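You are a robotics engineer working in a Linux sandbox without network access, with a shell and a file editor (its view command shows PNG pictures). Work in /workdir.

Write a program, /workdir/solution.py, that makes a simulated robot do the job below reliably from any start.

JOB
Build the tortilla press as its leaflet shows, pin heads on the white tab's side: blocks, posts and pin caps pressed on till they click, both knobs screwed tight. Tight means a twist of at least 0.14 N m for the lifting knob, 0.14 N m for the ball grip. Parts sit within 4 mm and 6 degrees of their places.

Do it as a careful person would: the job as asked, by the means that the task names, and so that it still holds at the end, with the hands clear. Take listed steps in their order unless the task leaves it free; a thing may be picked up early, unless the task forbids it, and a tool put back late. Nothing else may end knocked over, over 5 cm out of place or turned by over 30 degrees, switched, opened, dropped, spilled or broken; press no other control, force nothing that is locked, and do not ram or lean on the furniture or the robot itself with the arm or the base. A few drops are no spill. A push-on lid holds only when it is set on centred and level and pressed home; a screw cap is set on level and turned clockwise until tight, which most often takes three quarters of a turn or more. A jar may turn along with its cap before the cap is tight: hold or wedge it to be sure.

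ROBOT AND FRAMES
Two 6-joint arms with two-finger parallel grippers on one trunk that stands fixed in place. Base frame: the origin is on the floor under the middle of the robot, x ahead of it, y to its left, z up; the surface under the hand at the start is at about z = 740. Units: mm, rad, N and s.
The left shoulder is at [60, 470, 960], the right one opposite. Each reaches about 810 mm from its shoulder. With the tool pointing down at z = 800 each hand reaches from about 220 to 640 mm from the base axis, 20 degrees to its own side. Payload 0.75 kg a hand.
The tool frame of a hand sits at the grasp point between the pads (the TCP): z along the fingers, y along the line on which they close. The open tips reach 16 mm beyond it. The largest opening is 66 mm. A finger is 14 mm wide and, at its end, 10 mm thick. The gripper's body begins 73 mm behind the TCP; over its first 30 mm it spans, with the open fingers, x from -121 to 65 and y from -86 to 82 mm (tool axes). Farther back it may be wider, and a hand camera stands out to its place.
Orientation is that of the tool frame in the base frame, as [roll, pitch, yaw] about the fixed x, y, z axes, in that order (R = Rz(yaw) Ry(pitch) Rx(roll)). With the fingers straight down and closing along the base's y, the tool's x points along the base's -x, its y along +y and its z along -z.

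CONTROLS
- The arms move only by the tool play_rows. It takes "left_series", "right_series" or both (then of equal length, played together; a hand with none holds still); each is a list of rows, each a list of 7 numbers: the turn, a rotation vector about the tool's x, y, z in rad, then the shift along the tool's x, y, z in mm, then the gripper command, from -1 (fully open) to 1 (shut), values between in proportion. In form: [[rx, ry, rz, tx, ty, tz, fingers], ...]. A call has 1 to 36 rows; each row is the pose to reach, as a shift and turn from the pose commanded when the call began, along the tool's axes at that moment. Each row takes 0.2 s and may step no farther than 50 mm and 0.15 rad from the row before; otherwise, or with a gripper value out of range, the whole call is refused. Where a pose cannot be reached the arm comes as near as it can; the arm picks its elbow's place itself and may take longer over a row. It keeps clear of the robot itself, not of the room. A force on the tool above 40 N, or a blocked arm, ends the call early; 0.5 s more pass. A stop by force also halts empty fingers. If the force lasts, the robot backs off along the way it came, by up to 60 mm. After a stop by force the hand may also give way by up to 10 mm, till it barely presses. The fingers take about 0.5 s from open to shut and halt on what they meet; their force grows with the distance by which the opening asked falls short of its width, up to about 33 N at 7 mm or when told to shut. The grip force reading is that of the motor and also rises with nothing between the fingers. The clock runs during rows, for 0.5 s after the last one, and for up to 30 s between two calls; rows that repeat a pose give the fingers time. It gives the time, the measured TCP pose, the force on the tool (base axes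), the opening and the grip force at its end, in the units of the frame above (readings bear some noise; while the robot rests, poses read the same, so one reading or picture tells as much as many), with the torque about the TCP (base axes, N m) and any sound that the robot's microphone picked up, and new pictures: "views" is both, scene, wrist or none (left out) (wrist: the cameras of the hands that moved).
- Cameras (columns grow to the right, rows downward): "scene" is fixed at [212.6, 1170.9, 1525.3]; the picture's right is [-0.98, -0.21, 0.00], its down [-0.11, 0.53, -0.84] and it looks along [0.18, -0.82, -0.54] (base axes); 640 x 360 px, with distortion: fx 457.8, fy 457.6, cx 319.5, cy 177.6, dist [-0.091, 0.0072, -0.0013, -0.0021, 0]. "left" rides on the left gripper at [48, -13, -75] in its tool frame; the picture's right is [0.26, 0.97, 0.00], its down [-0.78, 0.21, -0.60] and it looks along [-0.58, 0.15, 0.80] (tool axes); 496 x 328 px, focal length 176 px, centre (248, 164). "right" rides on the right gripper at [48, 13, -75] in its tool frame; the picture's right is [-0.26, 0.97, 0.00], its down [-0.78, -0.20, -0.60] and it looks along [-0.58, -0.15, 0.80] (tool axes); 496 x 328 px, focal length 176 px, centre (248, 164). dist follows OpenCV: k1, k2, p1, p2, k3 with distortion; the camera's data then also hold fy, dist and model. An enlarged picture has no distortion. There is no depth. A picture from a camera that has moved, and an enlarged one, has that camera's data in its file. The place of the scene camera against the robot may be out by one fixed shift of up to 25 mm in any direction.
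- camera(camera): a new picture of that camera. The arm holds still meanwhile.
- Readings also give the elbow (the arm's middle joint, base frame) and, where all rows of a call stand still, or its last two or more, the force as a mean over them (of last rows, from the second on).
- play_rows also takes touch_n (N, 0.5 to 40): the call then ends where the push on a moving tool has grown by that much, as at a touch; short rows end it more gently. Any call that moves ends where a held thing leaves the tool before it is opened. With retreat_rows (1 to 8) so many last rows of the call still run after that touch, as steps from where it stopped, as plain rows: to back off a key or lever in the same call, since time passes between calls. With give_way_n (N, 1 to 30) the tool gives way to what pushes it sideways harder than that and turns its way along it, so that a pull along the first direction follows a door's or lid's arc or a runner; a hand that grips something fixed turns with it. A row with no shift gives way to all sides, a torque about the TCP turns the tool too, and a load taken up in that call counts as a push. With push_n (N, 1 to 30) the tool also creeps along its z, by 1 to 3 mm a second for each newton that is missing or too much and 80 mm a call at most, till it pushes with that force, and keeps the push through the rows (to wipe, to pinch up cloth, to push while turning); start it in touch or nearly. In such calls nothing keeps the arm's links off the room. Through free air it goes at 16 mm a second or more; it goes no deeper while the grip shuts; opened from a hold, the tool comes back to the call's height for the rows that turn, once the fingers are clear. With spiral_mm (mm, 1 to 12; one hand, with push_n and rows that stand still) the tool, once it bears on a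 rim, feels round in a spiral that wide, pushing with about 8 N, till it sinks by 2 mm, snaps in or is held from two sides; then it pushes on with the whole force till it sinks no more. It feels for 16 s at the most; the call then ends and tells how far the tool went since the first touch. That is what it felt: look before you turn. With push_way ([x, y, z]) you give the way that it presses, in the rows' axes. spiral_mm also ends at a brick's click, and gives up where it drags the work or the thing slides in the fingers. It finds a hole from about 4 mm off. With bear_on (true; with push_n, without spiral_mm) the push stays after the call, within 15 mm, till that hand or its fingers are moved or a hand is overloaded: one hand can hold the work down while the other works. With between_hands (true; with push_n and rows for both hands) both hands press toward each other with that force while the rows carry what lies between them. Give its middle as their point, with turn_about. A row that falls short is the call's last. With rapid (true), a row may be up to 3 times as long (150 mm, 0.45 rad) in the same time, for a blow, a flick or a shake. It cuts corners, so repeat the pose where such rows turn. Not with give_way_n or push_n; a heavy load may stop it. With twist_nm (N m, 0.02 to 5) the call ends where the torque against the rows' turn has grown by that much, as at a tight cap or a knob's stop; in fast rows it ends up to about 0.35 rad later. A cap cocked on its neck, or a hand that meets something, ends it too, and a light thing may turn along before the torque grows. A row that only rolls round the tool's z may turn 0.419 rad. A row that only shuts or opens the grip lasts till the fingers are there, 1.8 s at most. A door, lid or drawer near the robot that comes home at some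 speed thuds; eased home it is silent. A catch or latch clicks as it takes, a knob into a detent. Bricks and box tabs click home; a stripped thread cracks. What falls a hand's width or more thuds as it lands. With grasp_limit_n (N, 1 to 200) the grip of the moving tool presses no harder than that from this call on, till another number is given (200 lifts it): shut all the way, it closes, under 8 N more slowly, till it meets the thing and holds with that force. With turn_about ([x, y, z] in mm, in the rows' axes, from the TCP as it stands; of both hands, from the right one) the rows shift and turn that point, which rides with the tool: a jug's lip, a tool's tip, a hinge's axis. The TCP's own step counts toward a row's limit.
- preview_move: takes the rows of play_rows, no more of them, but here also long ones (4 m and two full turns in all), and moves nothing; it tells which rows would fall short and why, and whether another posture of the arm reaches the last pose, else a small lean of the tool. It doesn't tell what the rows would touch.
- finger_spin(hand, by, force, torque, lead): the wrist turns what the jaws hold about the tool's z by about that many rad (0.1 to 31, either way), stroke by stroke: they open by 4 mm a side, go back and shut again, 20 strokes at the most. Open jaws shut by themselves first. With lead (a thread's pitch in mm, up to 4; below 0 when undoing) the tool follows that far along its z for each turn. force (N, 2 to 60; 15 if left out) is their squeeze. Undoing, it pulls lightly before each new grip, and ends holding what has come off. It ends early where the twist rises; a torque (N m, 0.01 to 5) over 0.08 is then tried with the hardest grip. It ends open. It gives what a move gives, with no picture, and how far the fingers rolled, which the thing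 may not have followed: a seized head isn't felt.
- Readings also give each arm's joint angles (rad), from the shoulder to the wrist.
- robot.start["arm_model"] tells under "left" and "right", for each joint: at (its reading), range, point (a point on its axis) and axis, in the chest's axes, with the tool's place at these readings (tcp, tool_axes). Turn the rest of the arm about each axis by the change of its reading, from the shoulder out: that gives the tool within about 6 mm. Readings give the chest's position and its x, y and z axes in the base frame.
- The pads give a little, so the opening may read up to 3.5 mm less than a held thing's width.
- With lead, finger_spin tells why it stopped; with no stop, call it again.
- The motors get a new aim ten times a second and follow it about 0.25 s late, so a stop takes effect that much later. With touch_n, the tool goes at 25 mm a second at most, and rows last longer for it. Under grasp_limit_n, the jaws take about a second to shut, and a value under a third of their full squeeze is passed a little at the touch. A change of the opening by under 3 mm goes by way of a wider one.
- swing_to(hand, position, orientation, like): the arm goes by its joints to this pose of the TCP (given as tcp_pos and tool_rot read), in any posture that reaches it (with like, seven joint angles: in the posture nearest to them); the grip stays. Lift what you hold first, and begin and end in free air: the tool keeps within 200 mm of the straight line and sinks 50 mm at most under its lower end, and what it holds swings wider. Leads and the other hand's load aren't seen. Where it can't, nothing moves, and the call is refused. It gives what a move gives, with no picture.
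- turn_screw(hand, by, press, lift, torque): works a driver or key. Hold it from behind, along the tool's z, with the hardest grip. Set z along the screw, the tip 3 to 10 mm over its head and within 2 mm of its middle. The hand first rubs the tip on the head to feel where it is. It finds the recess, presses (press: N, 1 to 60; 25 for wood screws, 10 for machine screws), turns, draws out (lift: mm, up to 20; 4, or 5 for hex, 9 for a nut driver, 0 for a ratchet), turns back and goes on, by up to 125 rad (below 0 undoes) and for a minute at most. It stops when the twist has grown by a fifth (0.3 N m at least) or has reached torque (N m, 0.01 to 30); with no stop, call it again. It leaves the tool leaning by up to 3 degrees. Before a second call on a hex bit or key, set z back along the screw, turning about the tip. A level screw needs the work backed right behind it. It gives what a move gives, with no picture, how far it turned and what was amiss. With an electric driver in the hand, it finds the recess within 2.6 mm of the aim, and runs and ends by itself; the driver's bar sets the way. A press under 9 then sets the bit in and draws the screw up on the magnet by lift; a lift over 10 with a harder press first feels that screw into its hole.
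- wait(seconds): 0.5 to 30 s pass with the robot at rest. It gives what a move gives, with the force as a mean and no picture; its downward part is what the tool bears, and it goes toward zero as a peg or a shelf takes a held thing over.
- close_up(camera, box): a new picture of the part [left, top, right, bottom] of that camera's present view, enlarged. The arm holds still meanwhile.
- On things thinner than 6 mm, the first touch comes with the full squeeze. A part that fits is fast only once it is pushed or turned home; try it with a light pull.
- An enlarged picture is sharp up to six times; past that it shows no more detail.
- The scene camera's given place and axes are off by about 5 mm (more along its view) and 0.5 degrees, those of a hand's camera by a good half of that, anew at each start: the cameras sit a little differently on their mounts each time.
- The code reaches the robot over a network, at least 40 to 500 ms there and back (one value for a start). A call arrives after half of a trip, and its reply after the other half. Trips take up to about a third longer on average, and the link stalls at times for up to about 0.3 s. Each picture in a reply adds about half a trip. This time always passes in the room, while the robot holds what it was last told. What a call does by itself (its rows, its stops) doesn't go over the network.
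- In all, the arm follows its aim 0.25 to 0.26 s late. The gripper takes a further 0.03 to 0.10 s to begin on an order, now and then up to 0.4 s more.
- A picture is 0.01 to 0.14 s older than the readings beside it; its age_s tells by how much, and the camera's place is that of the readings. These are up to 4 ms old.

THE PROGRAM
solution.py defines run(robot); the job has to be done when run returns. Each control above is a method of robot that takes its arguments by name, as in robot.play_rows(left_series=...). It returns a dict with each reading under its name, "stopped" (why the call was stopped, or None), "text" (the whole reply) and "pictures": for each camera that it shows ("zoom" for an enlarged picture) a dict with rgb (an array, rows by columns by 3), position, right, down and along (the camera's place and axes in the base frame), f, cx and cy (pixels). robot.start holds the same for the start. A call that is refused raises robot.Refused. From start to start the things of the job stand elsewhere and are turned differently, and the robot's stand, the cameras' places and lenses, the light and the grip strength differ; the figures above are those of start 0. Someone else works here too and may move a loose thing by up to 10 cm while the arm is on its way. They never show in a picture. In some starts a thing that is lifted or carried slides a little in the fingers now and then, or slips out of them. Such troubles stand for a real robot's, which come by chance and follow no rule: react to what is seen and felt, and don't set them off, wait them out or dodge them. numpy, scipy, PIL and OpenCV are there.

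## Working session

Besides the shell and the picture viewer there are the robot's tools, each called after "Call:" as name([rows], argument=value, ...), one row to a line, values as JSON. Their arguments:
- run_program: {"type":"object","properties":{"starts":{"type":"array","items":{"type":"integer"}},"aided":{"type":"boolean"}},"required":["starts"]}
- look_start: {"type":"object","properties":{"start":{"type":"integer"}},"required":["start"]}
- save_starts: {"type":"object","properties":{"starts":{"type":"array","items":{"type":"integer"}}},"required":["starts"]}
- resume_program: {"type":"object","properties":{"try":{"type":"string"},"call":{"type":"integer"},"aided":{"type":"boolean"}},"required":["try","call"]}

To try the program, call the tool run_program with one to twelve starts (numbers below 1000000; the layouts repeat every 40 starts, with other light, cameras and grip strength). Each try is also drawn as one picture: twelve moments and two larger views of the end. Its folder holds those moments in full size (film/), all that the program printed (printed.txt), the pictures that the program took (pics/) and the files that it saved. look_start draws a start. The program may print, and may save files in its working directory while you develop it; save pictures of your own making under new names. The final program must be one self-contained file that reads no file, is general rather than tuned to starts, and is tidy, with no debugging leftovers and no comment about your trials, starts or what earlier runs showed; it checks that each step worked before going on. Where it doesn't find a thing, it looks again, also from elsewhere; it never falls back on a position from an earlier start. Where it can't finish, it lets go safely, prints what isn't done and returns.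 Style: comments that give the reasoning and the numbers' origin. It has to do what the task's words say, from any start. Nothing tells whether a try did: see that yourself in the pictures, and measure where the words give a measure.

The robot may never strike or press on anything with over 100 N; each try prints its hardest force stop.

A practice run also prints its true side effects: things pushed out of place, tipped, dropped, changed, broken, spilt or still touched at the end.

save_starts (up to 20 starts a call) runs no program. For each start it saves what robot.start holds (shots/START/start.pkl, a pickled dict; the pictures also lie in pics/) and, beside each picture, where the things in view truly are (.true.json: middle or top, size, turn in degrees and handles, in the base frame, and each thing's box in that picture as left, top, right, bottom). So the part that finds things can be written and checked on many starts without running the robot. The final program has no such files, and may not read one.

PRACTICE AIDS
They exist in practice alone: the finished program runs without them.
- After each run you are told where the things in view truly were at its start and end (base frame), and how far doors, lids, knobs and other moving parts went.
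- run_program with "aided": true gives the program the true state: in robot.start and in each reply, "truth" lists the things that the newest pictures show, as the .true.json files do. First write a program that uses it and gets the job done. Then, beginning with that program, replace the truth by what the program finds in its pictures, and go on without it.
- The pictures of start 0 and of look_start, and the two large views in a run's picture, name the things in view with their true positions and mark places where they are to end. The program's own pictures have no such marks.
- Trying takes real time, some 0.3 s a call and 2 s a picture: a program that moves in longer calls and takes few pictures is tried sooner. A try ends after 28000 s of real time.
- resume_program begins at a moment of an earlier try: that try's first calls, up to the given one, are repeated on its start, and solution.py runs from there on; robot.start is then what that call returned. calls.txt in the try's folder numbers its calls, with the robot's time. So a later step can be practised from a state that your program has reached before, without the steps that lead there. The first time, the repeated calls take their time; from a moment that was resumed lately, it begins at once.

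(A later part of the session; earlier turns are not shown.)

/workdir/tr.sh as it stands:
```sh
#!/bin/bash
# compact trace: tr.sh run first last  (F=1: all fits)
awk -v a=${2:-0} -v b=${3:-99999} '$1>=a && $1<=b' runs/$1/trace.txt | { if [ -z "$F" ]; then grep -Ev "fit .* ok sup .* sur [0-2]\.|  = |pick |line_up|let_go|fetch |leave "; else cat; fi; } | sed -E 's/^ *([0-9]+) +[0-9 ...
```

```bash
cd /workdir; W=200 ./tr.sh 036_start22 728 800 | cut -c1-170; echo ......; W=200 ./tr.sh 036_start27 825 870 | cut -c1-170
```

```text
728 close_in left [330.6 -10.9 802.9] None 1.6/-1.7/0.5 [1.6 0.2 1.7] F [-1.3 3.4 1.5]
731 close_in left [330.6 -10.9 802.8] None 1.8/-1.4/0.1 1.1/-0.6/0.3 [1.1 0.2 0.6] F [-4.4 8.3 2.3]
732 glide left [330.6 -10.9 771.8] left [1.5 1.3 -1.5] F [-1.3 1.3 2.2] 
733 fingers left 0 gap 28.6
734 glide left [329.3 -12.4 803.1] left [0.2 2.1 -1.7] F [1.1 -1 -5.6] 
735 travel left [328.1 188 899.7]
740 close_in left [327.9 188.1 874.5] None 1.9/0.3/0.3 [-1.8 0.6 -0.3] F [0.8 -0.6 3.2]
743 enter Fitting 6
745 close_in left [327.8 188.1 869.5] None 1.5/-0.0/0.2 0.7/0.4/0.4 [0.6 -0.2 -0.4] F [0.9 -2.2 2.8]
746 glide left [327.8 188.1 860.5] left [0.1 -1.2 0.5] F [-1.1 0.8 3] miss [-1.4 0.2 5] turn [-0.2 0.4 -0.1]
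750 glide left [327.4 190.5 857.5] left [-0 1 -0.8] F [1 -2.8 5.4] miss [0.3 -0.3 3.3] turn [-0.2 -0.2 -0.3]
751 glide left [327.4 190.5 856.5] left [-0.2 1.1 -1.4] F [0 -2.1 8.5] miss [0.6 -0.1 2.9] turn [-0.1 -0.3 -0.3]
752 fingers left 37.6 gap 37.6
753 glide left [327.9 189.2 908.1] left [-1.5 -0.1 -0.7] F [0.4 -0.9 -4.7] 
753 screw ball17
753 stroke ball17
753 travel left [329.1 190.5 912.9]
758 close_in left [330.2 189.8 885.9] None 0.9/-0.4/0.3 [0.8 0.4 0.4] F [0 -0.4 4.2]
760 close_in left [330.3 189.8 885.6] None 0.4/0.9/0.1 [-0.4 -0.1 -0.9] F [0.4 -1.4 2.8]
761 glide left [330.3 189.8 858.6] left [-0.1 -0.6 0.1] F [0.9 -1.6 3.6] 
762 roll q6 1.459 cmd 1.465 twist -0.0 gap 39.5 z 857.5 F [0.2 -0.4 2.8]
763 roll q6 0.428 cmd 0.419 twist 0.1 gap 29.6 z 856.9 F [0.2 0.6 1.5]
764 roll q6 1.459 cmd 1.466 twist -0.03 gap 39.4 z 857.0 F [-2.5 2.1 0]
765 > play_rows {'grasp_limit_n': 8.0} heard: pop,pop
765 roll q6 0.43 cmd 0.42 twist 0.06 gap 29.5 z 857.4 F [-2.4 2.5 1]
766 roll q6 1.461 cmd 1.467 twist 0.0 gap 39.4 z 856.6 F [0.2 1 1.3]
767 roll q6 0.432 cmd 0.421 twist 0.05 gap 29.4 z 856.7 F [-2.3 3.2 1]
768 roll q6 1.464 cmd 1.468 twist -0.01 gap 39.2 z 856.8 F [-2.7 3.1 1.9]
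769 roll q6 0.432 cmd 0.421 twist 0.07 gap 29.3 z 857.2 F [-2.5 2.9 0.7]
770 roll q6 1.462 cmd 1.468 twist -0.05 gap 39.1 z 857.3 F [-3.2 2.5 1.4]
771 roll q6 0.434 cmd 0.421 twist 0.1 gap 29.3 z 857.3 F [0.1 0.1 0.8]
772 roll q6 1.466 cmd 1.468 twist -0.03 gap 39.6 z 857.3 F [-1.5 0.3 0.3]
773 roll q6 0.426 cmd 0.421 twist 0.01 gap 29.3 z 857.3 F [-0.4 0.9 0.3]
774 roll q6 1.464 cmd 1.468 twist -0.02 gap 39.1 z 857.2 F [-0.5 1.5 1.9]
775 roll q6 0.433 cmd 0.421 twist 0.1 gap 29.2 z 857.1 F [-0.2 2.5 0.3]
776 roll q6 1.464 cmd 1.469 twist -0.06 gap 39.2 z 857.1 F [-2.1 0 -1]
777 roll q6 0.432 cmd 0.421 twist 0.06 gap 29.1 z 857.1 F [-0.1 0.7 0.8]
778 roll q6 1.461 cmd 1.468 twist -0.1 gap 39.5 z 857.2 F [-1 0.3 -0.2]
779 roll q6 0.428 cmd 0.42 twist -0.01 gap 29.2 z 857.1 F [-1.2 1 0.3]
780 roll q6 1.462 cmd 1.468 twist -0.06 gap 39.1 z 857.1 F [-1 -0.4 0.6]
781 roll q6 0.435 cmd 0.42 twist 0.12 gap 29.1 z 857.1 F [1.9 -0.5 0.5]
782 roll q6 1.465 cmd 1.467 twist -0.03 gap 39.4 z 857.0 F [-1.1 1.4 0.7]
783 roll q6 0.425 cmd 0.42 twist 0.02 gap 29.5 z 857.0 F [1.2 -1.4 0.6]
784 roll q6 1.471 cmd 1.467 twist 0.02 gap 39.5 z 856.9 F [1.6 -0.6 -0.7]
785 roll q6 0.424 cmd 0.42 twist 0.02 gap 29.5 z 857.0 F [-0.8 1 -0.6]
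786 roll q6 1.465 cmd 1.468 twist 0.0 gap 39.2 z 857.0 F [-0.8 -0.2 0]
787 roll q6 0.432 cmd 0.42 twist 0.1 gap 29.2 z 857.0 F [0.2 1.4 0.8]
788 roll q6 1.466 cmd 1.467 twist -0.05 gap 39.4 z 857.0 F [0.7 0.8 0]
789 roll q6 0.427 cmd 0.42 twist 0.04 gap 29.5 z 857.0 F [1.9 -1.7 -0.4]
790 roll q6 1.467 cmd 1.467 twist 0.01 gap 39.1 z 856.9 F [1.8 -2.2 0]
791 roll q6 0.423 cmd 0.42 twist -0.01 gap 29.2 z 856.8 F [1.3 -0.2 0.4]
792 roll q6 1.463 cmd 1.467 twist -0.04 gap 39.4 z 856.7 F [-0.2 0.3 -0.2]
793 roll q6 0.434 cmd 0.42 twist 0.06 gap 29.3 z 856.7 F [-0.6 0.6 -0.7]
794 roll q6 1.465 cmd 1.468 twist -0.09 gap 39.4 z 856.7 F [0.3 1.3 -0.1]
795 roll q6 0.426 cmd 0.42 twist -0.01 gap 29.3 z 856.6 F [-0.7 0.6 1.6]
796 roll q6 1.466 cmd 1.467 twist -0.07 gap 39.3 z 856.6 F [-1.1 0.7 -0.7]
797 roll q6 0.431 cmd 0.42 twist 0.07 gap 29.3 z 856.1 F [3.6 -3.3 0.6]
798 roll q6 1.46 cmd 1.467 twist -0.05 gap 39.4 z 856.0 F [0 0.3 0.9]
799 roll q6 0.424 cmd 0.42 twist 0.04 gap 29.0 z 855.9 F [-0.9 1.8 0.2]
800 roll q6 1.464 cmd 1.467 twist -0.03 gap 39.3 z 855.9 F [-0.1 -0.1 1.9]
......
825 glide left [334.3 210.7 858.5] left [-0.2 -0.9 -0.6] F [0.5 -1.7 2.5] miss [-0.9 -0.2 6.1] turn [-0.2 -0.1 -0.2]
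829 glide left [333.2 212.7 855.6] left [-1 0.9 -1.1] F [3.7 -2.3 4] miss [0.2 1.2 3.6] turn [-0 -0.3 0.1]
830 glide left [333.2 212.7 854.6] left [-0.9 0.8 -1.8] F [2.4 -2.1 5] miss [0.2 1.1 3.3] turn [-0 -0.3 0.1]
831 glide left [333.2 212.7 853.6] left [-1.1 0.8 -2.1] F [0.6 -1.2 5.5] miss [0.1 1.2 2.6] turn [-0 -0.3 -0]
832 fingers left 37.6 gap 37.4
833 glide left [334.2 211.8 905.6] left [-0 -0.5 -2] F [-0.3 -0.1 -6.5] 
833 screw ball17
833 stroke ball17
833 travel left [333.8 212.3 913.4]
838 close_in left [335 212.2 885.9] None 0.6/1.8/0.3 [0.6 0.1 -1.8] F [1.5 -1.5 3.3]
840 close_in left [335 212.1 885.9] None 1.1/0.2/0.1 [-0.1 1.1 -0.2] F [0.2 -0.4 1.9]
841 glide left [335 212.1 858.9] left [0.5 -0.3 1.2] F [0.7 -1.4 2.5] 
842 roll q6 1.66 cmd 1.661 twist 0.04 gap 39.3 z 857.4 F [0.7 0.5 2.6]
843 roll q6 0.619 cmd 0.615 twist 0.07 gap 29.4 z 857.1 F [1.1 -0.8 -0.2]
844 roll q6 1.658 cmd 1.662 twist -0.01 gap 39.3 z 857.0 F [-0.7 1.3 2]
845 > play_rows {'grasp_limit_n': 8.0} heard: pop,pop
845 roll q6 0.624 cmd 0.618 twist -0.01 gap 29.6 z 857.2 F [-2.3 2.8 0.4]
846 roll q6 1.658 cmd 1.665 twist 0.01 gap 39.6 z 857.3 F [0.8 -1.4 0.9]
847 roll q6 0.622 cmd 0.618 twist 0.08 gap 29.3 z 857.0 F [0.6 0 0.6]
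848 roll q6 1.66 cmd 1.665 twist -0.0 gap 38.9 z 857.1 F [-1.8 1.6 1.2]
849 roll q6 0.631 cmd 0.618 twist 0.11 gap 29.5 z 857.0 F [-2.3 2.4 -0.3]
850 roll q6 1.66 cmd 1.666 twist 0.0 gap 39.5 z 857.0 F [-1.7 0.7 0.6]
851 roll q6 0.622 cmd 0.619 twist 0.07 gap 29.5 z 858.2 F [-3.8 3.4 -0.3]
852 roll q6 1.658 cmd 1.666 twist -0.0 gap 39.4 z 858.2 F [-0.6 0.3 1.1]
853 roll q6 0.626 cmd 0.62 twist 0.07 gap 29.5 z 858.4 F [-3.5 4.2 0.6]
854 roll q6 1.659 cmd 1.667 twist -0.07 gap 39.4 z 857.9 F [-3.4 3.1 1.1]
855 roll q6 0.628 cmd 0.62 twist 0.04 gap 29.2 z 858.2 F [-2.3 3 0.1]
856 roll q6 1.662 cmd 1.667 twist -0.07 gap 39.1 z 858.2 F [-2 2 -0.1]
857 roll q6 0.625 cmd 0.62 twist -0.03 gap 29.5 z 858.3 F [-2.8 2.6 0.3]
858 roll q6 1.66 cmd 1.667 twist -0.02 gap 39.3 z 858.2 F [0 -0.1 1.1]
859 roll q6 0.633 cmd 0.619 twist 0.1 gap 29.2 z 858.0 F [-1.9 1.1 1.5]
860 roll q6 1.666 cmd 1.666 twist 0.03 gap 39.5 z 858.1 F [-0.2 0.2 0]
861 roll q6 0.625 cmd 0.619 twist 0.05 gap 29.3 z 857.7 F [-2.6 1.7 0.2]
862 roll q6 1.657 cmd 1.666 twist -0.02 gap 39.5 z 857.7 F [-1.7 0.5 0.8]
863 roll q6 0.626 cmd 0.618 twist 0.08 gap 29.3 z 857.3 F [2.2 -3 2]
864 roll q6 1.662 cmd 1.665 twist -0.04 gap 39.5 z 856.9 F [2.2 -1.3 1]
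865 roll q6 0.622 cmd 0.619 twist 0.06 gap 29.3 z 856.9 F [-1.6 2.1 -0.3]
866 roll q6 1.657 cmd 1.666 twist -0.09 gap 39.5 z 856.9 F [-1.1 0 -0.3]
867 roll q6 0.63 cmd 0.619 twist 0.06 gap 29.4 z 857.0 F [-0.1 1.1 -0.7]
868 roll q6 1.667 cmd 1.666 twist 0.01 gap 39.2 z 857.0 F [-2.2 1.4 0.5]
869 roll q6 0.625 cmd 0.619 twist 0.03 gap 29.1 z 857.1 F [-0.7 1.7 0.7]
870 roll q6 1.659 cmd 1.666 twist -0.09 gap 39.5 z 857.0 F [2.9 -1.7 0.6]
```

```bash
cd /workdir; W=200 ./tr.sh 036_start25 480 715 | cut -c1-170 | grep -v 'travel\|overlook\|review \|close_in' | head -150
```

```text
480 fingers left 29.5 gap 29.5
481 glide left [390.8 153.1 871.8] left [-0.9 -0.6 -0.7] F [0.8 -1.1 -5.7] 
482 glide left [391.7 153.7 922.5] left [0 -0.8 -0.8] F [0.8 -1.7 -5.2] 
484 left lever hole [-0.7 0.3] tail [-0.7 1.2]
484 thread Placing -0.71
484 plan short pin20 6.1 left width 17 1.4/12 > 2.4/12 [417.2 333.2 811.1] cpu 0.4
484 grasp short pin20 Hold
492 glide left [483.8 18.3 769] left [-2.6 2.7 -7.2] F [-2.5 3.7 3] 
493 fingers left 0 gap 15.7
494 glide left [486.3 15.2 802.7] left [-1.6 0.8 -3.9] F [1.2 -0.6 -5.6] 
495 fit short pin ok sup 0.83 sur 3.0 det 0.83 n 171 d [-0.2 1.4 0.7] [5.7 -1.3 0.3]
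502 enter Fitting 8 (2 2)
505 glide left [459.2 338.1 828] left [-0.3 0.3 -0] F [11.1 -3.3 -3.9] miss [-0.2 0.2 -56.3] turn [-0.2 0.1 0.2]
507 glide left [448.5 336.4 828] left [-0.2 -0 0.2] F [11.5 -2.9 -3.8] miss [-0 0.4 -45.4] turn [-0.2 0.1 0.2]
509 > play_rows {} heard: pop
509 glide left [437.7 334.9 828] left [0.1 -0.3 -0] F [9.2 -2.8 -4.3] miss [-0.3 -0 -34] turn [0 0 0.1]
511 fingers left 21.7 gap 21.4
512 glide left [437.5 334.4 878.6] left [-0.1 1.1 -0.4] F [0.2 -0.3 -6] 
512 press_again 
516 gap_at_head left long pin19
517 reviewed plate hole [1.5 -0.2] tail [1.5 -1.1] lever hole [0.6 0.3] tail [0.6 -0.6] base [383 235.1] 96.8
517 reach Hold base8 [-0 -0 -1]
523 glide left [391.3 329.6 837.9] left [0.1 0 -4.9] F [-2.8 1.5 19] 
524 glide left [391.3 329.6 834.9] left [-0 -0 -7.7] F [-6.2 2.9 26.7] 
525 glide left [391.3 329.7 892.5] left [-0.4 -0.1 -0.4] F [-0.1 -0.9 -5] 
529 gap_at_head left long pin19
530 reviewed plate hole [1.6 -0.2] tail [1.6 -1.1] lever hole [0.7 0.3] tail [0.7 -0.6] base [383.2 235.2] 96.8
530 reach Hold base8 [-0 -0 -1]
536 > play_rows {} heard: snap
536 glide left [351.9 323.7 839.3] left [-0.4 0.6 -4.7] F [-2.1 1.2 14.9] 
537 glide left [352.3 323 894] left [0.1 0.7 -2] F [0.6 0 -5.3] 
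541 gap_at_head left long pin19
542 reviewed plate hole [1.5 0] tail [1.5 -1] lever hole [0.4 0.1] tail [0.4 -0.4] base [383.1 235.5] 96.8
542 #### step pin lever
542 push_home short pin20
542 reach Hold base8 [0 1 0]
548 > play_rows {} heard: pop
548 glide left [420.5 333.2 822.2] left [-1.9 -1.3 -2.4] F [7.7 -2.5 -1.3] 
549 glide left [432.9 334.6 822.1] left [0.8 -0.3 0.1] F [-7.2 2.3 1.5] 
550 glide left [432.1 334.9 862] left [-0.4 -0.3 -0.5] F [-0.2 -0.1 -6.6] 
551 glide left [432.5 335.3 882.5] left [0.2 -0.3 -0.9] F [-0.5 -0.8 -5.9] 
551 find_pin left short pin20
552 gap_at_head left short pin20
553 fit short pin ok sup 0.74 sur 3.1 det 0.73 n 123 d [1.3 1.3 -1] [0.6 -0.9 0.1]
553 reach Hold base8 [0 1 0]
559 glide left [419.1 333.2 822.2] left [-1.8 -1 -0.5] F [10.4 -4 -4.1] 
560 glide left [432.5 334.8 822.1] left [0.2 -0.6 0.1] F [-6.8 1.1 0.3] 
561 glide left [432.2 335.4 862] left [0.1 -1.2 0.3] F [0.4 -0.8 -7.5] 
562 glide left [432.2 336.6 881.7] left [-1.3 -0.8 -1.1] F [2.1 -1.4 -4.7] 
562 find_pin left short pin20
563 gap_at_head left short pin20
564 fit short pin ok sup 0.75 sur 3.1 det 0.71 n 123 d [1.7 0.5 0.3] [0.5 -1.1 0.1]
568 fit lever FAIL sup 0.40 sur 2.5 det 0.83 n 321 d [-1.1 -0.5 1] [-0 -0.1 4.6]
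569 fit lever FAIL sup 0.40 sur 2.3 det 0.77 n 322 d [-1 -0.9 0.5] [0 0 4.6]
570 fit lever FAIL sup 0.39 sur 2.1 det 0.82 n 329 d [-0.7 4.4 0.8] [-0 -0 1.5]
570 gap_at_head left long pin19
571 reviewed plate hole [1.2 -0.4] tail [1.2 -0.9] lever hole [0 0] tail [0.3 -10.6] base [383 235.5] 96.8
571 press_again 
575 fit lever ok sup 0.85 sur 4.8 det 0.77 n 328 d [-1 8.4 1] [0.1 -0.2 4.1]
575 gap_at_head left short pin20
576 fit short pin ok sup 0.77 sur 3.5 det 0.68 n 67 d [1.9 0.4 -0.1] [-0.6 -2.1 0.1]
576 gap_at_head left long pin19
577 reviewed plate hole [1.1 -0.3] tail [1.1 -0.9] lever hole [-2.2 15.3] tail [-0.7 -9.5] base [383 235.2] 96.8
577 reach Hold base8 [-0 -0 -1]
581 fit base FAIL sup 0.56 sur 0.3 det 0.00 n 89 d [-0.1 -0.1 -0] [0 -0 0.1]
582 fit base FAIL sup 0.54 sur 0.4 det 0.00 n 84 d [-0.2 -1.1 -0.2] [-0 -0 0.6]
583 fit base FAIL sup 0.56 sur 0.2 det 0.00 n 79 d [-0.1 -1.2 -0.2] [0 -0 0.7]
583 !! Trouble('the base is not where it was') 
583 !! Trouble('the base is not where it was') 
583 recover 
583 withdraw left
584 glide left [391.1 330.4 912.6] left [-0.9 -0.2 -1.8] F [2.5 -1 -4.8] 
584 withdraw right
584 look_again base8
586 search fallen=True
590 gap_at_head left short pin20
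591 fit short pin ok sup 0.78 sur 3.4 det 0.69 n 67 d [1.9 1 -0.1] [-0.7 -2.2 0.2]
591 gap_at_head left long pin19
592 reviewed plate hole [1.1 0.3] tail [1.1 -0.3] lever hole [-2.3 15.6] tail [-0.8 -9.2] base [382.9 235.6] 96.8
592 press_again 
596 gap_at_head left short pin20
597 fit short pin ok sup 0.76 sur 3.3 det 0.67 n 67 d [1.7 0.9 -0.1] [-0.6 -2.2 0.1]
597 gap_at_head left long pin19
598 reviewed plate hole [1.2 0.3] tail [1.2 -0.4] lever hole [-2.3 15.6] tail [-0.8 -9.3] base [382.9 235.5] 96.8
598 reach Hold base8 [-0 -0 -1]
602 fit base FAIL sup 0.56 sur 2.0 det 0.00 n 89 d [-0.6 0.1 0.6] [0 -0 0.3]
603 fit base FAIL sup 0.55 sur 0.9 det 0.00 n 76 d [-0.5 -2.6 -0.1] [-0 -0 1.9]
604 fit base FAIL sup 0.57 sur 0.3 det 0.00 n 66 d [-0.5 -2.3 0] [-0 -0 1.7]
604 !! Trouble('the base is not where it was') 
604 !! Trouble('the base is not where it was') 
604 recover 
604 withdraw left
605 glide left [393.8 329.2 914.3] left [0.1 -0.8 -0.7] F [0.9 0.7 -5.6] 
605 withdraw right
605 look_again base8
607 search fallen=True
611 gap_at_head left short pin20
612 fit short pin ok sup 0.79 sur 3.7 det 0.70 n 67 d [2.1 1 -0.2] [-0.7 -2.3 0.2]
612 gap_at_head left long pin19
613 reviewed plate hole [1.2 -0.4] tail [1.2 -1] lever hole [-2.4 15.4] tail [-0.9 -9.4] base [382.7 235.6] 96.8
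613 press_again 
617 gap_at_head left short pin20
618 fit short pin ok sup 0.77 sur 3.5 det 0.69 n 68 d [1.7 0.5 -0] [-0.7 -2.2 0.1]
618 gap_at_head left long pin19
619 reviewed plate hole [1.2 -0.1] tail [1.2 -0.8] lever hole [-2.3 15.6] tail [-0.7 -9.2] base [382.6 235.5] 96.8
619 reach Hold base8 [-0 -0 -1]
623 fit base ok sup 0.63 sur 3.8 det 0.00 n 154 d [0.5 -1.4 -3.4] [-0.3 -0.2 0.1]
625 glide left [391.8 330.4 836.9] left [-0.7 -0.6 -7] F [-2.2 2 20.9] 
626 glide left [391.8 330.4 833.9] left [-1 -0.6 -9.8] F [-6 2.8 29.2] 
627 glide left [392.8 331 893.7] left [-0.1 -0 -1.8] F [0.5 -0.1 -5.4] 
631 gap_at_head left short pin20
632 fit short pin ok sup 0.79 sur 3.5 det 0.70 n 68 d [1.8 0.2 -0] [-0.6 -2.1 0.2]
632 gap_at_head left long pin19
633 reviewed plate hole [1.2 0.2] tail [1.2 -0.2] lever hole [-2.3 15.4] tail [-0.8 -9.3] base [383 236.2] 96.8
633 reach Hold base8 [-0 -0 -1]
639 glide left [353.5 327.4 838.7] left [-0.4 0.4 -1] F [2.1 0 6.4] 
640 glide left [353.4 327.4 835.7] left [-1.1 0.1 -2.7] F [1 -0.1 11.3] 
641 glide left [354.5 327.2 888.4] left [-0.7 -0.6 -0.8] F [0.5 -0.5 -5.6] 
645 gap_at_head left short pin20
646 gap_at_head left long pin19
647 reviewed plate hole [1.2 -0.5] tail [1.2 -1] lever hole [-1.9 12.3] tail [-1 -7.7] base [382.8 235.7] 96.8
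647 reach Hold base8 [-0 -0 -1]
653 glide left [427.9 148.4 800.4] left [0.6 -0.2 -4.4] F [-7.4 4.9 8.8] 
654 glide left [427.9 148.4 797.4] left [0.4 -0.1 -7.1] F [-12.3 8.9 13.6] 
655 glide left [427.5 148.5 854.4] left [-2.5 -0.5 -4.2] F [3.1 -2.7 -3.2] 
659 fit lever FAIL sup 0.44 sur 1.4 det 0.77 n 333 d [0.6 3.9 1.4] [-0.1 0.1 -2.2]
660 gap_at_head left short pin20
661 fit short pin ok sup 0.87 sur 3.8 det 0.75 n 67 d [0.1 0.7 -14.5] [1 0.6 -0]
661 gap_at_head left long pin19
662 reviewed plate hole [1.5 -0.8] tail [1.5 -1] lever hole [-1.3 -0.1] tail [-1.3 -0.6] base [383 235.4] 96.7
662 reach Hold base8 [-0 -0 -1]
668 glide left [361.7 139.9 800.7] left [-0.6 1.5 -5.4] F [-1.4 0.5 12.6] 
669 glide left [361.7 139.9 797.7] left [-0.9 1.6 -8.3] F [-3.8 3.1 20.4] 
670 glide left [362.5 138.3 856] left [-0.5 0.6 0.2] F [0.4 -0.6 -5.6] 
674 gap_at_head left long pin19
675 reviewed plate hole [1.4 -0.6] tail [1.4 -0.8] lever hole [-1.3 -0.2] tail [-1.3 -0.3] base [382.8 235.4] 96.7
675 reach Hold base8 [-0 -0 -1]
681 glide left [391.4 329.3 837.7] left [-0.2 0.4 -4.9] F [-3 0.5 18.8] 
682 glide left [391.4 329.3 834.7] left [-0.2 0.5 -7.7] F [-5.2 1.8 26.8] 
683 glide left [391.6 328.8 892.4] left [0.2 -0.5 -0.7] F [0.6 -0.9 -6.3] 
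687 gap_at_head left long pin19
688 reviewed plate hole [1.5 -0.5] tail [1.5 -0.9] lever hole [-1.4 -0.2] tail [-1.4 -0.4] base [382.8 235.4] 96.7
688 reach Hold base8 [-0 -0 -1]
694 > play_rows {} heard: snap
694 glide left [352.1 323 839.3] left [-1.1 -0.4 -4.4] F [-3.6 0.9 20] 
695 glide left [353.2 323.4 893.7] left [-0 -0.7 -0.5] F [0.5 -0.7 -5.8] 
699 gap_at_head left long pin19
700 reviewed plate hole [1.2 -0.3] tail [1.2 -0.8] lever hole [-1.5 -0.4] tail [-1.5 -0.2] base [382.3 236.1] 96.8
700 #### step pin lever
700 push_home short pin20
```

Call:
save_starts(starts=[20,21,22,23,24,25,26,27,28,29])

```text
shots/20: start.pkl, pics/000_scene.true.json, pics/000_right.true.json, pics/000_left.true.json
shots/21: start.pkl, pics/000_scene.true.json, pics/000_right.true.json, pics/000_left.true.json
shots/22: start.pkl, pics/000_scene.true.json, pics/000_right.true.json, pics/000_left.true.json
shots/23: start.pkl, pics/000_scene.true.json, pics/000_right.true.json, pics/000_left.true.json
shots/24: start.pkl, pics/000_scene.true.json, pics/000_right.true.json, pics/000_left.true.json
shots/25: start.pkl, pics/000_scene.true.json, pics/000_right.true.json, pics/000_left.true.json
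shots/26: start.pkl, pics/000_scene.true.json, pics/000_right.true.json, pics/000_left.true.json
shots/27: start.pkl, pics/000_scene.true.json, pics/000_right.true.json, pics/000_left.true.json
shots/28: start.pkl, pics/000_scene.true.json, pics/000_right.true.json, pics/000_left.true.json
shots/29: start.pkl, pics/000_scene.true.json, pics/000_right.true.json, pics/000_left.true.json
```

```bash
cd /workdir; cat src/g_plan.py
```

```text
# ----------------------------------------------------------------------------------------------
# Ways to hold the parts, and the choice among them
# ----------------------------------------------------------------------------------------------
PINCH = 10.0     # the pads take a part about this far along the fingers from the TCP
RELAY = 1.5      # what a stop on the way costs, in the measure of Arm.effort


class Grip:
    """The tool's pose in a part's frame. The fingers close along one of the part's axes. They come
    down along another, leaning by some degrees, till their lowest corner is level with a point."""

    def __init__(self, point, closing, up, lean, width, room=12.0, cost=0.0):
        R = np.array([np.cross(closing, -up), closing, -up]).T @ rot(-lean * DEG * Y)
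        corner = (16 - PINCH) * np.cos(lean * DEG) + 7 * abs(np.sin(lean * DEG))
        self.pose = frame(R, point + corner * up - PINCH * R[:, 2])
        self.width, self.opening, self.cost = width, min(width + room, OPEN), cost
        self.up, self.square = up, self

    def slanted(self, degrees):
        """The same grip with the hand leaning sideways, for a part that is out of reach otherwise.
        The part tips as the pads shut, and ends in the square grip."""
        grip = copy.copy(self)
        along = unit(np.cross(self.pose[:3, 1], self.up))
        pinch = apply(self.pose, PINCH * Z)
        lift = (self.opening / 2 + 10) * abs(np.sin(degrees * DEG)) - 1.5
        grip.pose = shift(*(pinch + lift * self.up)) @ turn(degrees * DEG * along) @ shift(*-pinch) @ self.pose
        grip.cost = self.cost + abs(degrees) / 8
        return grip


def grips_of(kind):
    """The grips with which a part can be fitted."""
    ways = {"block": [(8 * Z, Y, Z, 16), (8 * Z, X, Z, 40)],
            "post": [(32 * Z, Y, Z, 16), (48 * Z, Y, Z, 16, 12, 0.2), (32 * Z, X, Z, 40)],
            "disc": [((0, -89, 6.5), Y, Z, 15), ((0, -89, 5), X, Z, 22, 12, 1.0)],
            "plate": [((-4, 0, 23), Y, Z, 30)],
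            "lever": [((30, 0, 4), Y, Z, 20), ((-10, 0, 4), Y, Z, 20, 12, 0.5), ((-50, 0, 4), Y, Z, 20, 12, 2.0)],
            "long pin": [((0, 6, -8), X, -Y, 17, 8)],
            "short pin": [((0, 6, -8), X, -Y, 17, 8)],
            "cap": [((0, 3, 11), X, -Y, 16, 8)],
            "knob": [(7 * Z, Y, Z, 24.5)],
            "ball": [(16 * Z, Y, Z, 30)]}[kind]
    sides = (1,) if kind in ("block", "post", "knob", "ball") else (1, -1)
    grips = [Grip(point, side * closing, up, lean, *more) for point, closing, up, *more in ways for side in sides
             for lean in (0, 12, 24, 34, 42, -12, -24, -34)]
    # The camera looks towards the tool's -x, where it should see the end that has to go in.
    ahead, cost = {"plate": (-X, 1.0), "lever": (X, 1.0), "long pin": (Z, 6.0), "short pin": (Z, 6.0)}.get(kind, (X, 0))
    for grip in grips:
        grip.cost += cost * (grip.pose[:3, 0] @ ahead > 0)
    return grips


def spare_grips(kind):
    """Grips that only move a part on the table: on a pin's shank, on the lever's ends, and from all
    round on what may have fallen over. Over a table the hand can lean by 50 degrees to the camera's
    side and by 40 to the other, which is just a quarter turn. The fingertips stay 3 mm inside the
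    part's faces, so that it can be set down on any of them."""
    if kind in ("lever", *PIN_LENGTH):
        ways = [(x * X + 4 * Z, Y, Z, 20) for x in (70, -75)] if kind == "lever" else [((0, 3.5, 27), X, -Y, 8)]
        return [Grip(point, side * closing, up, lean, width, cost=3.0) for point, closing, up, width in ways
                for side in (1, -1) for lean in (0, 24, 42, -24)]
    middle, halves = {"block": (13 * Z, (20, 8, 13)), "post": (38 * Z, (20, 8, 27)), "knob": (10 * Z, (12.25, 12.25, 10)),
                      "ball": (BALL * Z, (15, 15, 15)), "cap": (7.5 * Z, (8, 8, 7.5))}.get(kind, (None, None))
    grips = []
    for closing in () if middle is None else (X,) if kind in ROUND else (X, Y):
        for quarter, lean in itertools.product(range(4), (0, 20, 40, -20, -40)):
            grip = Grip(middle, closing, rot(quarter * np.pi / 2 * closing) @ Z, lean, 2 * closing @ halves, cost=1.0)
            across, _, along = np.abs(grip.pose[:3, :3].T)
            over = (16 - PINCH) * along + 7 * across - np.array(halves) + 3
            # A round part has to be taken across its middle all the same.
            back = np.clip((over / np.maximum(along, 0.3))[along > 0.3].max(), 0, 3 if kind in ROUND else 12)
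            grip.pose[:3, 3] = middle - (PINCH + back) * grip.pose[:3, 2]
            grips.append(grip)
    return grips


def prods_at(point, up, out, face):
    """Poses of the shut fingers that bear on a face, given by points, and reach down to a point of it."""
    backs, prods = np.arange(-8, 30, 0.5), []
    for yaw, lean in itertools.product(range(0, 360, 30), (0, 14, 28, 42, -14, -28)):
        prod = Grip(point, rot(yaw * DEG * up) @ X, up, lean, 0, 0)
        points = apply(inv(prod.pose), face - backs[:, None, None] * out)
        inside = np.any([(piece.distance(points) < 0).any(1) for piece in hand(0).pieces], 0)
        if inside.any() and backs[inside].max() < 14:
            prod.pose = moved(prod.pose, backs[inside].max() * out)
            prods.append(prod)
    return prods


def prods_of(kind):
    """The prods on a pin's head, on the top of a block or post, and on the base's two end faces."""
    def grid(x, y, z):
        return np.array(list(itertools.product(x, y, z)))

    if kind in PIN_LENGTH:
        return prods_at(np.array([0, 5, -HEAD]), -Y, -Z, np.vstack([ring(8, 16), ring(4, 8)]) - HEAD * Z)
    if kind == "base":
        return [prod for end in (-1, 1) for y in (-58, -45, 0, 45, 58)
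                for prod in prods_at(np.array([115 * end, y, 6]), Z, end * X, grid([115 * end], range(-75, 76, 3), range(2, 21, 3)))]
    top = SHAPES[kind].pieces[0].high[2]
    return prods_at(top * Z, Z, Z, grid(np.linspace(-12, 12, 9), np.linspace(-7, 7, 5), [top]))


GRIPS = {kind: grips_of(kind) for kind in SHAPES if kind not in ("base", "rest")}
# Far out, the hand has to slant, and the rest's bar leaves no room for that beside a cap. So it is taken by its ends.
END_GRIPS = [Grip((0, 3.5, 7.5), side * Z, -Y, lean, 15, 8, 4.0) for side in (1, -1) for lean in (0, 24, 42, -24, -34)]
ALL_GRIPS = {kind: grips + spare_grips(kind) + END_GRIPS * (kind == "cap") for kind, grips in GRIPS.items()}
PRODS = {kind: prods_of(kind) for kind in ("base", "block", "post", *PIN_LENGTH)}
# Points on the underside of the hand, no more than 45 mm apart.
UNDERSIDE = np.array([(x, y, z) for xs, ys, z in (((-35, 0, 35), (-86, -43, 0, 43, 86), -73), ((68,), (-28, 0, 28), -68),
                                                  ((-78, -121), (-26, 0, 26), -92), ((-22, 22), (-40, 0, 40), -40),
                                                  ((-121, 38), (0,), -152)) for x in xs for y in ys], float)


def awkward(arm, tools):
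    """A leaning tool sees and presses less well, and a slanting grip rolls the part as it shuts."""
    cost = arm.effort(tools) + 2 * (1 + tools[..., 2, 2]) + 6 * tools[..., 2, 1] ** 2
    return np.where((tools[..., 2, 2] < -0.6) & (abs(tools[..., 2, 1]) < 0.6), cost, np.inf)


def lies_well(kind, pose):
    return abs(pose[2, 2] - LAYS[kind][0][2, 2]) < 0.3


def turned_on(kind, lay):
    """The likenesses of a part on the table. A round one that lies is only taken from above."""
    poses = likenesses(kind, lay)
    return poses[[0, 12]] if kind in ROUND and abs(lay[2, 2]) < 0.9 else poses


class Hold:
    """One hand on a part that stands in some pose."""

    def __init__(self, cost=np.inf, arm=None, grip=None, pose=None):
        self.cost, self.arm, self.grip, self.pose = cost, arm, grip, pose


def cheapest(holds):
    return min(holds, key=lambda hold: hold.cost, default=Hold())


def best_route(first, costs, last, relay):
    """The cheapest way from a part's place to its goal with up to three stops, as (way to hold it,
    spot) for each setting down and each taking up. first, costs and last tell what each way to hold
    it costs at its place, at each spot and at the goal."""
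    to_go, onward, route = [last], [], []
    for _ in range(3):
        onward.append((costs + to_go[-1][:, None]).min(0) + relay)
        to_go.append(np.minimum(last, (costs + onward[-1]).min(1)))
    way = np.argmin(first + to_go[3])
    for stops in (3, 2, 1) if np.isfinite(first[way] + to_go[3][way]) else ():
        if to_go[stops][way] < last[way]:
            spot = np.argmin(costs[way] + onward[stops - 1])
            taker = np.argmin(costs[:, spot] + to_go[stops - 1])
            route, way = route + [(way, spot), (taker, spot)], taker
    return route


class Planner:
    def __init__(self, world):
        self.world = world

    def hold(self, arm, part, grip, poses, opening, more=(), before=40 * Z, above=25 * Z):
        """Of some poses of a part, the one in which an arm holds it best by a grip. The hand must
        also reach a place before it, from which it comes, and have room at a place above it."""
        obstacles, best = self.world.obstacles(skip=[part]) + list(more), Hold()
        costs = awkward(arm, np.array([np.eye(4), shift(*before)])[:, None] @ poses @ grip.pose).max(0) + grip.cost / 2
        for k in np.argsort(costs):
            if costs[k] >= best.cost:
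                break
            tools = [moved(poses[k] @ grip.pose, lift) for lift in (0 * Z, above)]
            room = min(nearest(palm(round(opening)), tool, obstacles, 14) for tool in tools)
            cost = costs[k] + ((14 - room) / 6) ** 2
            if room < 4 or cost >= best.cost:
                continue
            room = min(nearest(hand(round(opening)), tool, obstacles, 5) for tool in tools)
            sight = apply(tools[1], arm.mount.value[:3, 3]), apply(poses[k], part.shape.middle)
            hidden = any(shape.hides(apply(inv(pose), sight[1:]), apply(inv(pose), sight[0]))[0] for shape, pose in obstacles)
            # A fingertip that may graze something is a last resort.
            cost += (5 - room) / 8 + 3 * max(1 - room, 0) + hidden
            if room > -1 and cost < best.cost:
                best = Hold(cost, arm, grip, poses[k])
        return best

    def prod(self, part, pose, arms, more=()):
        """The best way to push on a part with the shut fingers."""
        best, before = Hold(), 30 * Z - 12 * (pose[:3, 2] if part.kind in PIN_LENGTH else -Z)
        ways = [(awkward(arm, pose @ prod.pose), arm, prod) for arm in arms for prod in PRODS[part.kind]]
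        for cost, arm, prod in sorted(ways, key=lambda way: way[0]):
            if cost < best.cost:
                best = cheapest([best, self.hold(arm, part, prod, pose[None], 0, more, before, before)])
        if best.arm is None:
            raise Trouble(f"no hand can push the {part.kind}")
        return best

    def takes(self, part):
        poses, grips = likenesses(part.kind, part.pose), ALL_GRIPS[part.kind]

        def holds(grips):
            """Turned about the cap's axis, a grip on its ends would take the rest's bar too."""
            return [self.hold(arm, part, grip, poses[:1 if grip.square in END_GRIPS else None], grip.opening)
                    for arm in self.world.arms for grip in grips]

        takes = holds(grips)
        if cheapest(takes).cost > 1.5:
            takes += holds([grip.slanted(degrees) for grip in grips if part.holder is None or grip in END_GRIPS
                            for degrees in (12, -12, 22, -22)])
        return [take for take in takes if take.arm]

    def puts(self, part, goal, before):
        # What is to be screwed on must lie along the wrist's axis.
        goals, grips = likenesses(part.kind, goal), GRIPS[part.kind][:1 if part.kind in ("knob", "ball") else None]
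        puts = [self.hold(arm, part, grip, goals, grip.width + 6, before=before) for arm in self.world.arms for grip in grips]
        return [put for put in puts if put.arm]

    def plan(self, part, puts, relay):
        """What it costs to bring a part to its goal, how to take it up, how to put it down, and
        whether that is at the goal. Where no hand does well at both ends, it is put down on the way,
        where the other hand or another grip gets it; relay is what that costs."""
        takes, ways = self.takes(part), list(itertools.product(self.world.arms, ALL_GRIPS[part.kind]))
        takes = [cheapest(take for take in takes if (take.arm, take.grip.square) == way) for way in ways]
        puts = [cheapest(put for put in puts if (put.arm, put.grip) == way) for way in ways]
        first, last = np.array([take.cost for take in takes]), 2 * np.array([put.cost for put in puts])
        best = np.argmin(first + last)
        for margin in (20, 8) if first[best] + last[best] > first.min() + last.min() + relay else ():
            lays = LAYS[part.kind][:1 if lies_well(part.kind, part.pose) else None]
            spots, costs = self.spots(part, lays, [(arm, grip.pose, grip.opening) for arm, grip in ways], margin)
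            costs, checked = costs + [[grip.cost / 2] for _, grip in ways], {}
            # These costs are rough. The best route is checked, till it holds no great surprise.
            for count in range(300):
                route = best_route(first, costs, last, relay)
                for way, k in set(route) - set(checked):
                    checked[way, k] = self.stop(part, spots[k], *ways[way])
                worse = [stop for stop in route if checked[stop].cost > costs[stop] + 1 + count / 20]
                for way, k in worse:
                    costs[way, k] = checked[way, k].cost
                    costs[way] += 0.03
                if route and not worse:
                    cost = first[route[0][0]] + sum(costs[stop] + relay / 2 for stop in route) + last[route[-1][0]]
                    return cost, takes[route[0][0]], checked[route[0]], False
                if not route:
                    break
            if np.isfinite(first[best] + last[best]):
                break
        return first[best] + last[best], takes[best], puts[best], True

    def stop(self, part, poses, arm, grip):
        """A hold at a place on the table. The hand should stay 12 mm from all else there."""
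        hold = self.hold(arm, part, grip, poses, grip.opening)
        if hold.arm:
            room = gap_between(hand(round(grip.opening)), hold.pose @ grip.pose, self.world.obstacles(skip=[part]), 12)
            hold.cost += ((12 - room) / 4) ** 2 if room > 5 else np.inf
        return hold

    def aside(self, arm, shun):
        """A place for a load, held as it is now; near the hand, but not near some points. If it has
        slid up between the fingers, it is let go up to 10 mm above the table."""
        part, obstacles = arm.load, self.world.obstacles(skip=[arm.load])
        pose, opening = likenesses(part.kind, part.pose)[0], round(min(arm.gap + 12, OPEN))
        tool, lays = inv(pose) @ arm.pose, []
        for lay in LAYS[part.kind]:
            lowest = max(apply(alike @ tool, hand(opening).corners)[:, 2].min() for alike in turned_on(part.kind, lay))
            lays.append(moved(lay, np.clip(TABLE + 2 - lowest, 0, 10) * Z))
        for margin in (20, 8):
            spots, (costs,) = self.spots(part, lays, [(arm, tool, opening)], margin)
            places, tipped = np.array([poses[0, :3, 3] for poses in spots]), [not lies_well(part.kind, poses[0]) for poses in spots]
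            costs += np.linalg.norm(places - part.middle, axis=1) / 250 + 2 * np.array(tipped)
            costs += sum(3 * (np.linalg.norm(places - point, axis=1) < reach + part.shape.reach) for point, reach in shun)
            for k in np.argsort(costs)[:min(300, np.isfinite(costs).sum())]:
                spot = spots[k][np.argmin(awkward(arm, spots[k] @ tool))]
                if gap_between(hand(opening), spot @ tool, obstacles, margin / 2) >= margin / 2:
                    return spot @ inv(pose) @ part.pose
        raise Trouble(f"there is no room to put the {part.kind} down")

    def stroke(self, part):
        """The hold for screwing a knob, and how far the wrist can roll to either side from it. The
        fingers, 4 mm open, keep as far from the rest of the press as leaves a useful stroke. The wrist's
        axis is up to 2 mm off the stud's, so a long stroke on the ball would lever the posts off."""
        grip, obstacles, best = GRIPS[part.kind][0], self.world.obstacles(skip=[part]), (Hold(), 0.0)
        step, poses = np.pi / 12, likenesses(part.kind, part.pose)
        rooms = np.array([nearest(hand(round(grip.width + 9)), moved(pose @ grip.pose, -6 * Z), obstacles, 9) for pose in poses])
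        for arm in self.world.arms:
            costs, rolls = awkward(arm, poses @ grip.pose), arm.angles(poses @ grip.pose)[:, 5]
            for k, half in itertools.product(range(24), range(1, 3 if part.kind == "ball" else 7)):
                span = np.arange(k - half, k + half + 1) % 24
                cost = costs[span].mean() + 4 / half + ((9 - rooms[span].min()) / 4) ** 2
                if rooms[span].min() > 1.5 and np.ptp(rolls[span]) < 4 and cost < best[0].cost:
                    best = (Hold(cost, arm, grip, poses[k]), half * step)
        if best[0].arm is None:
            raise Trouble(f"there is no room to turn the {part.kind}")
        return best

    def spots(self, part, lays, ways, margin=20):
        """Free places on the table for a part, each as the poses in which it looks the same there,
        and what each way to hold it (arm, tool in the part's frame, opening) costs at each."""
        tops, wide = self.world.tops([part], margin), self.world.tops([part], 20)
        places = np.array([(*self.world.corner + (x, y), 0) for x in range(35, 380, 25) for y in range(35, 750, 25)])
        spots, costs = [], []
        for lay in lays:
            stands = part.kind in ROUND and abs(lay[2, 2]) > 0.9
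            turns = [turn(yaw * DEG * Z) @ lay for yaw in range(0, 1 if stands else 360, 18)]
            poses = np.array([moved(pose, place) for pose in turns
                              for place in places[(tops(apply(pose, part.shape.skin[::3]) + places[:, None]) <= TABLE).all(1)]])
            poses = poses.reshape(-1, 1, 4, 4) @ inv(lay) @ turned_on(part.kind, lay)
            spots += list(poses)
            # What is dropped near an edge may fall off the table.
            risk = np.clip(1 - (poses[:, 0, :2] @ np.r_[part.shape.middle, 1] - self.world.corner).min(1) / 120, 0, 1) ** 2
            costs.append([risk + self.costs_at(arm, poses @ tool, opening, tops, wide).min(1) for arm, tool, opening in ways])
        return spots, np.hstack(costs)

    def costs_at(self, arm, tools, opening, tops, wide):
        costs = np.full(tools.shape[:2], np.inf)
        near = tools[..., 2, 2] < -0.6
        costs[near] = awkward(arm, tools[near])
        near = costs < 3
        points = np.vstack([UNDERSIDE, [(0, side * (opening / 2 + 8), 16) for side in (1, -1)]])
        points = np.swapaxes(tools[near][:, :3, :3] @ points.T + tools[near][:, :3, 3:], 1, 2)
        body = (points[:, :-2, 2] - wide(points[:, :-2], edges=False)).min(1)
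        tips = (points[:, -2:, 2] - tops(points[:, -2:], edges=False)).min(1)
        costs[near] += np.where((body > 5) & (tips > 1), np.clip(1 - body / 30, 0, 1), np.inf)
        return np.where(near, costs, np.inf)

    def end_prods(self, base):
        """For each arm, the prods on its end of the base that keep 7 mm from all else."""
        others = self.world.obstacles(skip=[base]) + [(Shape(base.shape.pieces[1:]), base.pose)]

        def clear(tool, end):
            return apply(tool, HAND_CORNERS)[:, 2].min() > 8 and all(
                gap_between(hand(0), base.pose @ moved(tool, before), others, 7) >= 7 for before in (0 * X, (12 * end, 0, 30)))

        ends = [arm.sign * np.sign(base.pose[1, 0]) for arm in self.world.arms]
        return [[prod for prod in PRODS["base"] if end * prod.pose[0, 3] > 0 and clear(prod.pose, end)] for end in ends]

    def squeeze(self, ends, way):
        """The best pair of such prods for taking the press through some poses. They should face each other."""
        rest, options = [(thing.shape, thing.pose) for thing in self.world.things if thing.root.kind == "rest"], []
        for arm, prods in zip(self.world.arms, ends):
            holds = [Hold(awkward(arm, way @ prod.pose).max(), arm, prod, way[0]) for prod in prods]
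            holds = (hold for hold in sorted(holds, key=lambda hold: hold.cost) if np.isfinite(hold.cost)
                     and all(gap_between(hand(0), tool, rest, 8) >= 8 for tool in way[1::2] @ hold.grip.pose))
            options.append(list(itertools.islice(holds, 12)))
        pairs = [(a.cost + b.cost + abs(a.grip.pose - b.grip.pose)[1, 3] / 40, (a, b)) for a, b in itertools.product(*options)]
        return next(((cost, (a, b)) for cost, (a, b) in sorted(pairs, key=lambda pair: pair[0])
                     if gap_between(hand(0), a.grip.pose, [(hand(0), b.grip.pose)], 20) >= 20), (np.inf, None))

    def slide(self, base, tasks):
        """Where the press has to stand for the first of some tasks, and if it may be for the others
        too: the prods that take it there, its poses on the way, and the parts that it would hem in.
        None if it stands well."""
        # A later task costs no more than another slide would.
        world, start, limits = self.world, base.pose, (np.inf, 11.0, 11.0)

        def worst(task, poses, errors):
            """The press ends within about 9 mm and 3 degrees of where it is meant to."""
            corners = errors * np.array([(9, 9, 3), (-9, 9, -3), (9, -9, -3), (-9, -9, 3)])
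            return np.max([task.costs(poses @ off) for off in slid(np.eye(4), corners)], 0)

        staying = [worst(task, start, 0.3) for task in tasks]
        if max(staying) < 3 and self.plan(tasks[0].part, tasks[0].puts(start), RELAY)[0] < 10:
            return None
        steps = np.array(list(itertools.product(range(-120, 61, 10), range(-280, 121, 20), range(-60, 61, 10))))
        steps = np.vstack([(0, 0, 0), steps[np.isfinite(tasks[0].costs(slid(start, steps)))]])
        poses, ends = slid(start, steps), self.end_prods(base)
        working = sum(np.minimum(np.r_[stay, worst(task, poses[1:], 1)], limit) for task, stay, limit in zip(tasks, staying, limits))
        holding = sum(np.min([awkward(arm, poses @ prod.pose) for prod in prods] + [np.full(len(poses), np.inf)], 0)
                      for arm, prods in zip(world.arms, ends))
        sliding = 3 + np.hypot(*steps.T[:2]) / 250 + np.abs(steps[:, 2]) / 40
        sliding[0] = holding[0] = 0
        # It goes straight, or sideways last, or sideways first. It should stay 12 mm from the rest and
        # 20 mm from the table's edges; loose parts can be moved out of the way.
        shares, ways = np.linspace(0, 1, 13)[:, None], {}
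        turns = [np.vstack([shares * first, first + shares * (1 - first)]) for first in np.array([(0.5,) * 3, (1, 0, 1), (0, 1, 0)])]
        rest = world.distances(world.all("rest"))
        loose = [world.distances([thing]) for thing in world.things if not thing.holder and thing.kind in GRIPS]
        for k in 1 + np.flatnonzero(np.isfinite(working + holding)[1:]):
            options = slid(start, steps[k] * np.array(turns))
            rim = np.swapaxes(options[..., :2, :] @ PRESS_RIM.T, -1, -2)
            edges = np.minimum(rim - world.corner, world.corner + (395, 775) - rim)[..., :-3, :].min((1, 2, 3))
            costs = (np.clip(12 - rest(rim).min((1, 2)), 0, None) / 5) ** 2 + (np.clip(20 - edges, 0, None) / 5) ** 2
            costs += 2 * RELAY * sum(part(rim).min((1, 2)) < 15 for part in loose) + np.array([0, 0.2, 0.2])
            ways[k], sliding[k] = options[np.argmin(costs)], sliding[k] + costs.min()
        # What it takes to fetch the parts is worked out for few places, and taken to hold round each.
        best, guesses = (np.inf, None), working + sliding + holding / 2
        for tried in range(40):
            k = np.argmin(guesses)
            if guesses[k] >= min(best[0] - tried / 3, 50):
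                break
            cost, prods = self.squeeze(ends, ways[k]) if k else (0, None)
            cost, hemmed_in = cost / 2 + sliding[k], []
            for task, limit in zip(tasks, limits) if np.isfinite(cost) else ():
                with base.supposed_at(poses[k]):
                    puts = task.puts(poses[k])
                    left = self.plan(task.part, puts, RELAY)[0]
                # Fetched before the slide and put aside, the part costs about three stops more.
                cleared = self.plan(task.part, puts, RELAY)[0] + 3 * RELAY if k and left > 4 * RELAY else np.inf
                cost += min(left, cleared, limit)
                if cleared < left:
                    hemmed_in.append(task.part)
            if cost < best[0]:
                best = (cost, prods and (prods, ways[k], hemmed_in))
            guesses += np.clip(cost - guesses[k], 0, 8) * np.exp(-(((steps - steps[k]) / (50, 50, 30)) ** 2).sum(1))
            guesses[k] = np.inf
        if np.isinf(best[0]):
            raise Trouble("there is no room to slide the press to where the hands can work on it")
        return best[1]


def slid(pose, steps):
    """A level pose after each of some steps: x, y and a turn in degrees."""
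    poses, yaw = np.tile(pose, steps.shape[:-1] + (1, 1)), yaw_of(pose) + steps[..., 2] * DEG
    poses[..., 0, 0], poses[..., 0, 1], poses[..., 1, 0], poses[..., 1, 1] = np.cos(yaw), -np.sin(yaw), np.sin(yaw), np.cos(yaw)
    poses[..., :2, 3] += steps[..., :2]
    return poses


# Points round the base's board, and last on the tab, which may hang over the table's edge.
PRESS_RIM = np.array([(x, y, 0, 1) for x in np.linspace(-115, 115, 13) for y in np.linspace(-75, 75, 9)
                      if abs(x) == 115 or abs(y) == 75] + [(x, -97, 0, 1) for x in (-11, 0, 11)])


def seated(thing):
    """A part's pose on the press once plate and lever lie straight."""
    if thing.kind in HINGED:
        return HINGED[thing.kind].seat
    return seated(thing.holder) @ thing.place.value if thing.holder else np.eye(4)


class Capping:
    """A pin slides freely in its holes, so one hand has to back its head while the other presses
    the cap on. These are the pairs of poses, on the press, in which the two hands keep clear of
    the press and of each other."""

    def __init__(self, planner, pin, cap):
        self.planner, self.part = planner, cap
        press = [(thing.shape, seated(thing)) for thing in planner.world.things if thing.root is pin.root and thing is not pin]

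        def clear(tool, opening, room):
            return (gap_between(hand(opening), tool, press, room) >= room and gap_between(palm(opening), tool, press, 6) >= 6
                    and apply(tool, HAND_CORNERS)[:, 2].min() > 5)

        self.holds = [(grip, seat) for seat in likenesses("cap", CAP_SEATS[pin.kind])[[0, 1, -1]] for grip in GRIPS["cap"]
                      if clear(seat @ grip.pose, 21, 1.5)]
        stops = [PIN_SEATS[pin.kind] @ prod.pose for prod in PRODS[pin.kind]]
        self.stops = np.array([tool for tool in stops if clear(tool, 0, 3)])
        self.apart = np.array([[all(gap_between(hand(0), moved(stop, before), [(hand(21), seat @ grip.pose)], 9) >= 9
                                    for before in (0 * Z, (0, -12, 30))) for stop in self.stops] for grip, seat in self.holds])

    def ways(self, poses):
        """For poses of the press: each arm, grip and seat for the cap, with its costs. Both hands
        come from above and from the pin's ends."""
        def costs(arm, tool, out):
            return np.maximum(awkward(arm, poses @ tool), awkward(arm, poses @ moved(tool, (0, out, 30))))

        for arm in self.planner.world.arms:
            backing = np.array([costs(self.planner.world.other(arm), stop, -12) for stop in self.stops])
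            for (grip, seat), apart in zip(self.holds, self.apart):
                yield arm, grip, seat, 2 * costs(arm, seat @ grip.pose, 17) + backing[apart].min(0, initial=np.inf)

    def costs(self, poses):
        return np.min([costs for *_, costs in self.ways(poses)], 0)

    def puts(self, pose):
        return [Hold(cost / 2, arm, grip, pose @ seat) for arm, grip, seat, cost in self.ways(pose)
                if np.isfinite(cost) and self.planner.hold(arm, self.part, grip, (pose @ seat)[None], 21).arm]


class Placing:
    """The same for a part that takes one hand, a pin or the ball grip. It comes to its seat on the
    press from a place before it. A pin has a long way to go, so its costs count double."""

    def __init__(self, planner, part, seat, before):
        self.planner, self.part, self.seat, self.before = planner, part, seat, before
        seats, grips = likenesses(part.kind, seat), GRIPS[part.kind]
        if part.kind in PIN_LENGTH:
            self.tools, self.weight = seats[0] @ [grip.pose for grip in grips if not grip.cost], 2
        else:
            self.tools, self.weight = seats[::3] @ grips[0].pose, 1

    def costs(self, poses):
        ends = [poses[..., None, :, :] @ shift(*place) @ self.tools for place in (0 * X, self.before)]
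        return 2 * self.weight * np.min([np.maximum(*(awkward(arm, tools) for tools in ends)).min(-1)
                                         for arm in self.planner.world.arms], 0)

    def puts(self, pose):
        puts = self.planner.puts(self.part, pose @ self.seat, pose[:3, :3] @ self.before)
        return [Hold(self.weight * put.cost, put.arm, put.grip, put.pose) for put in puts]
```

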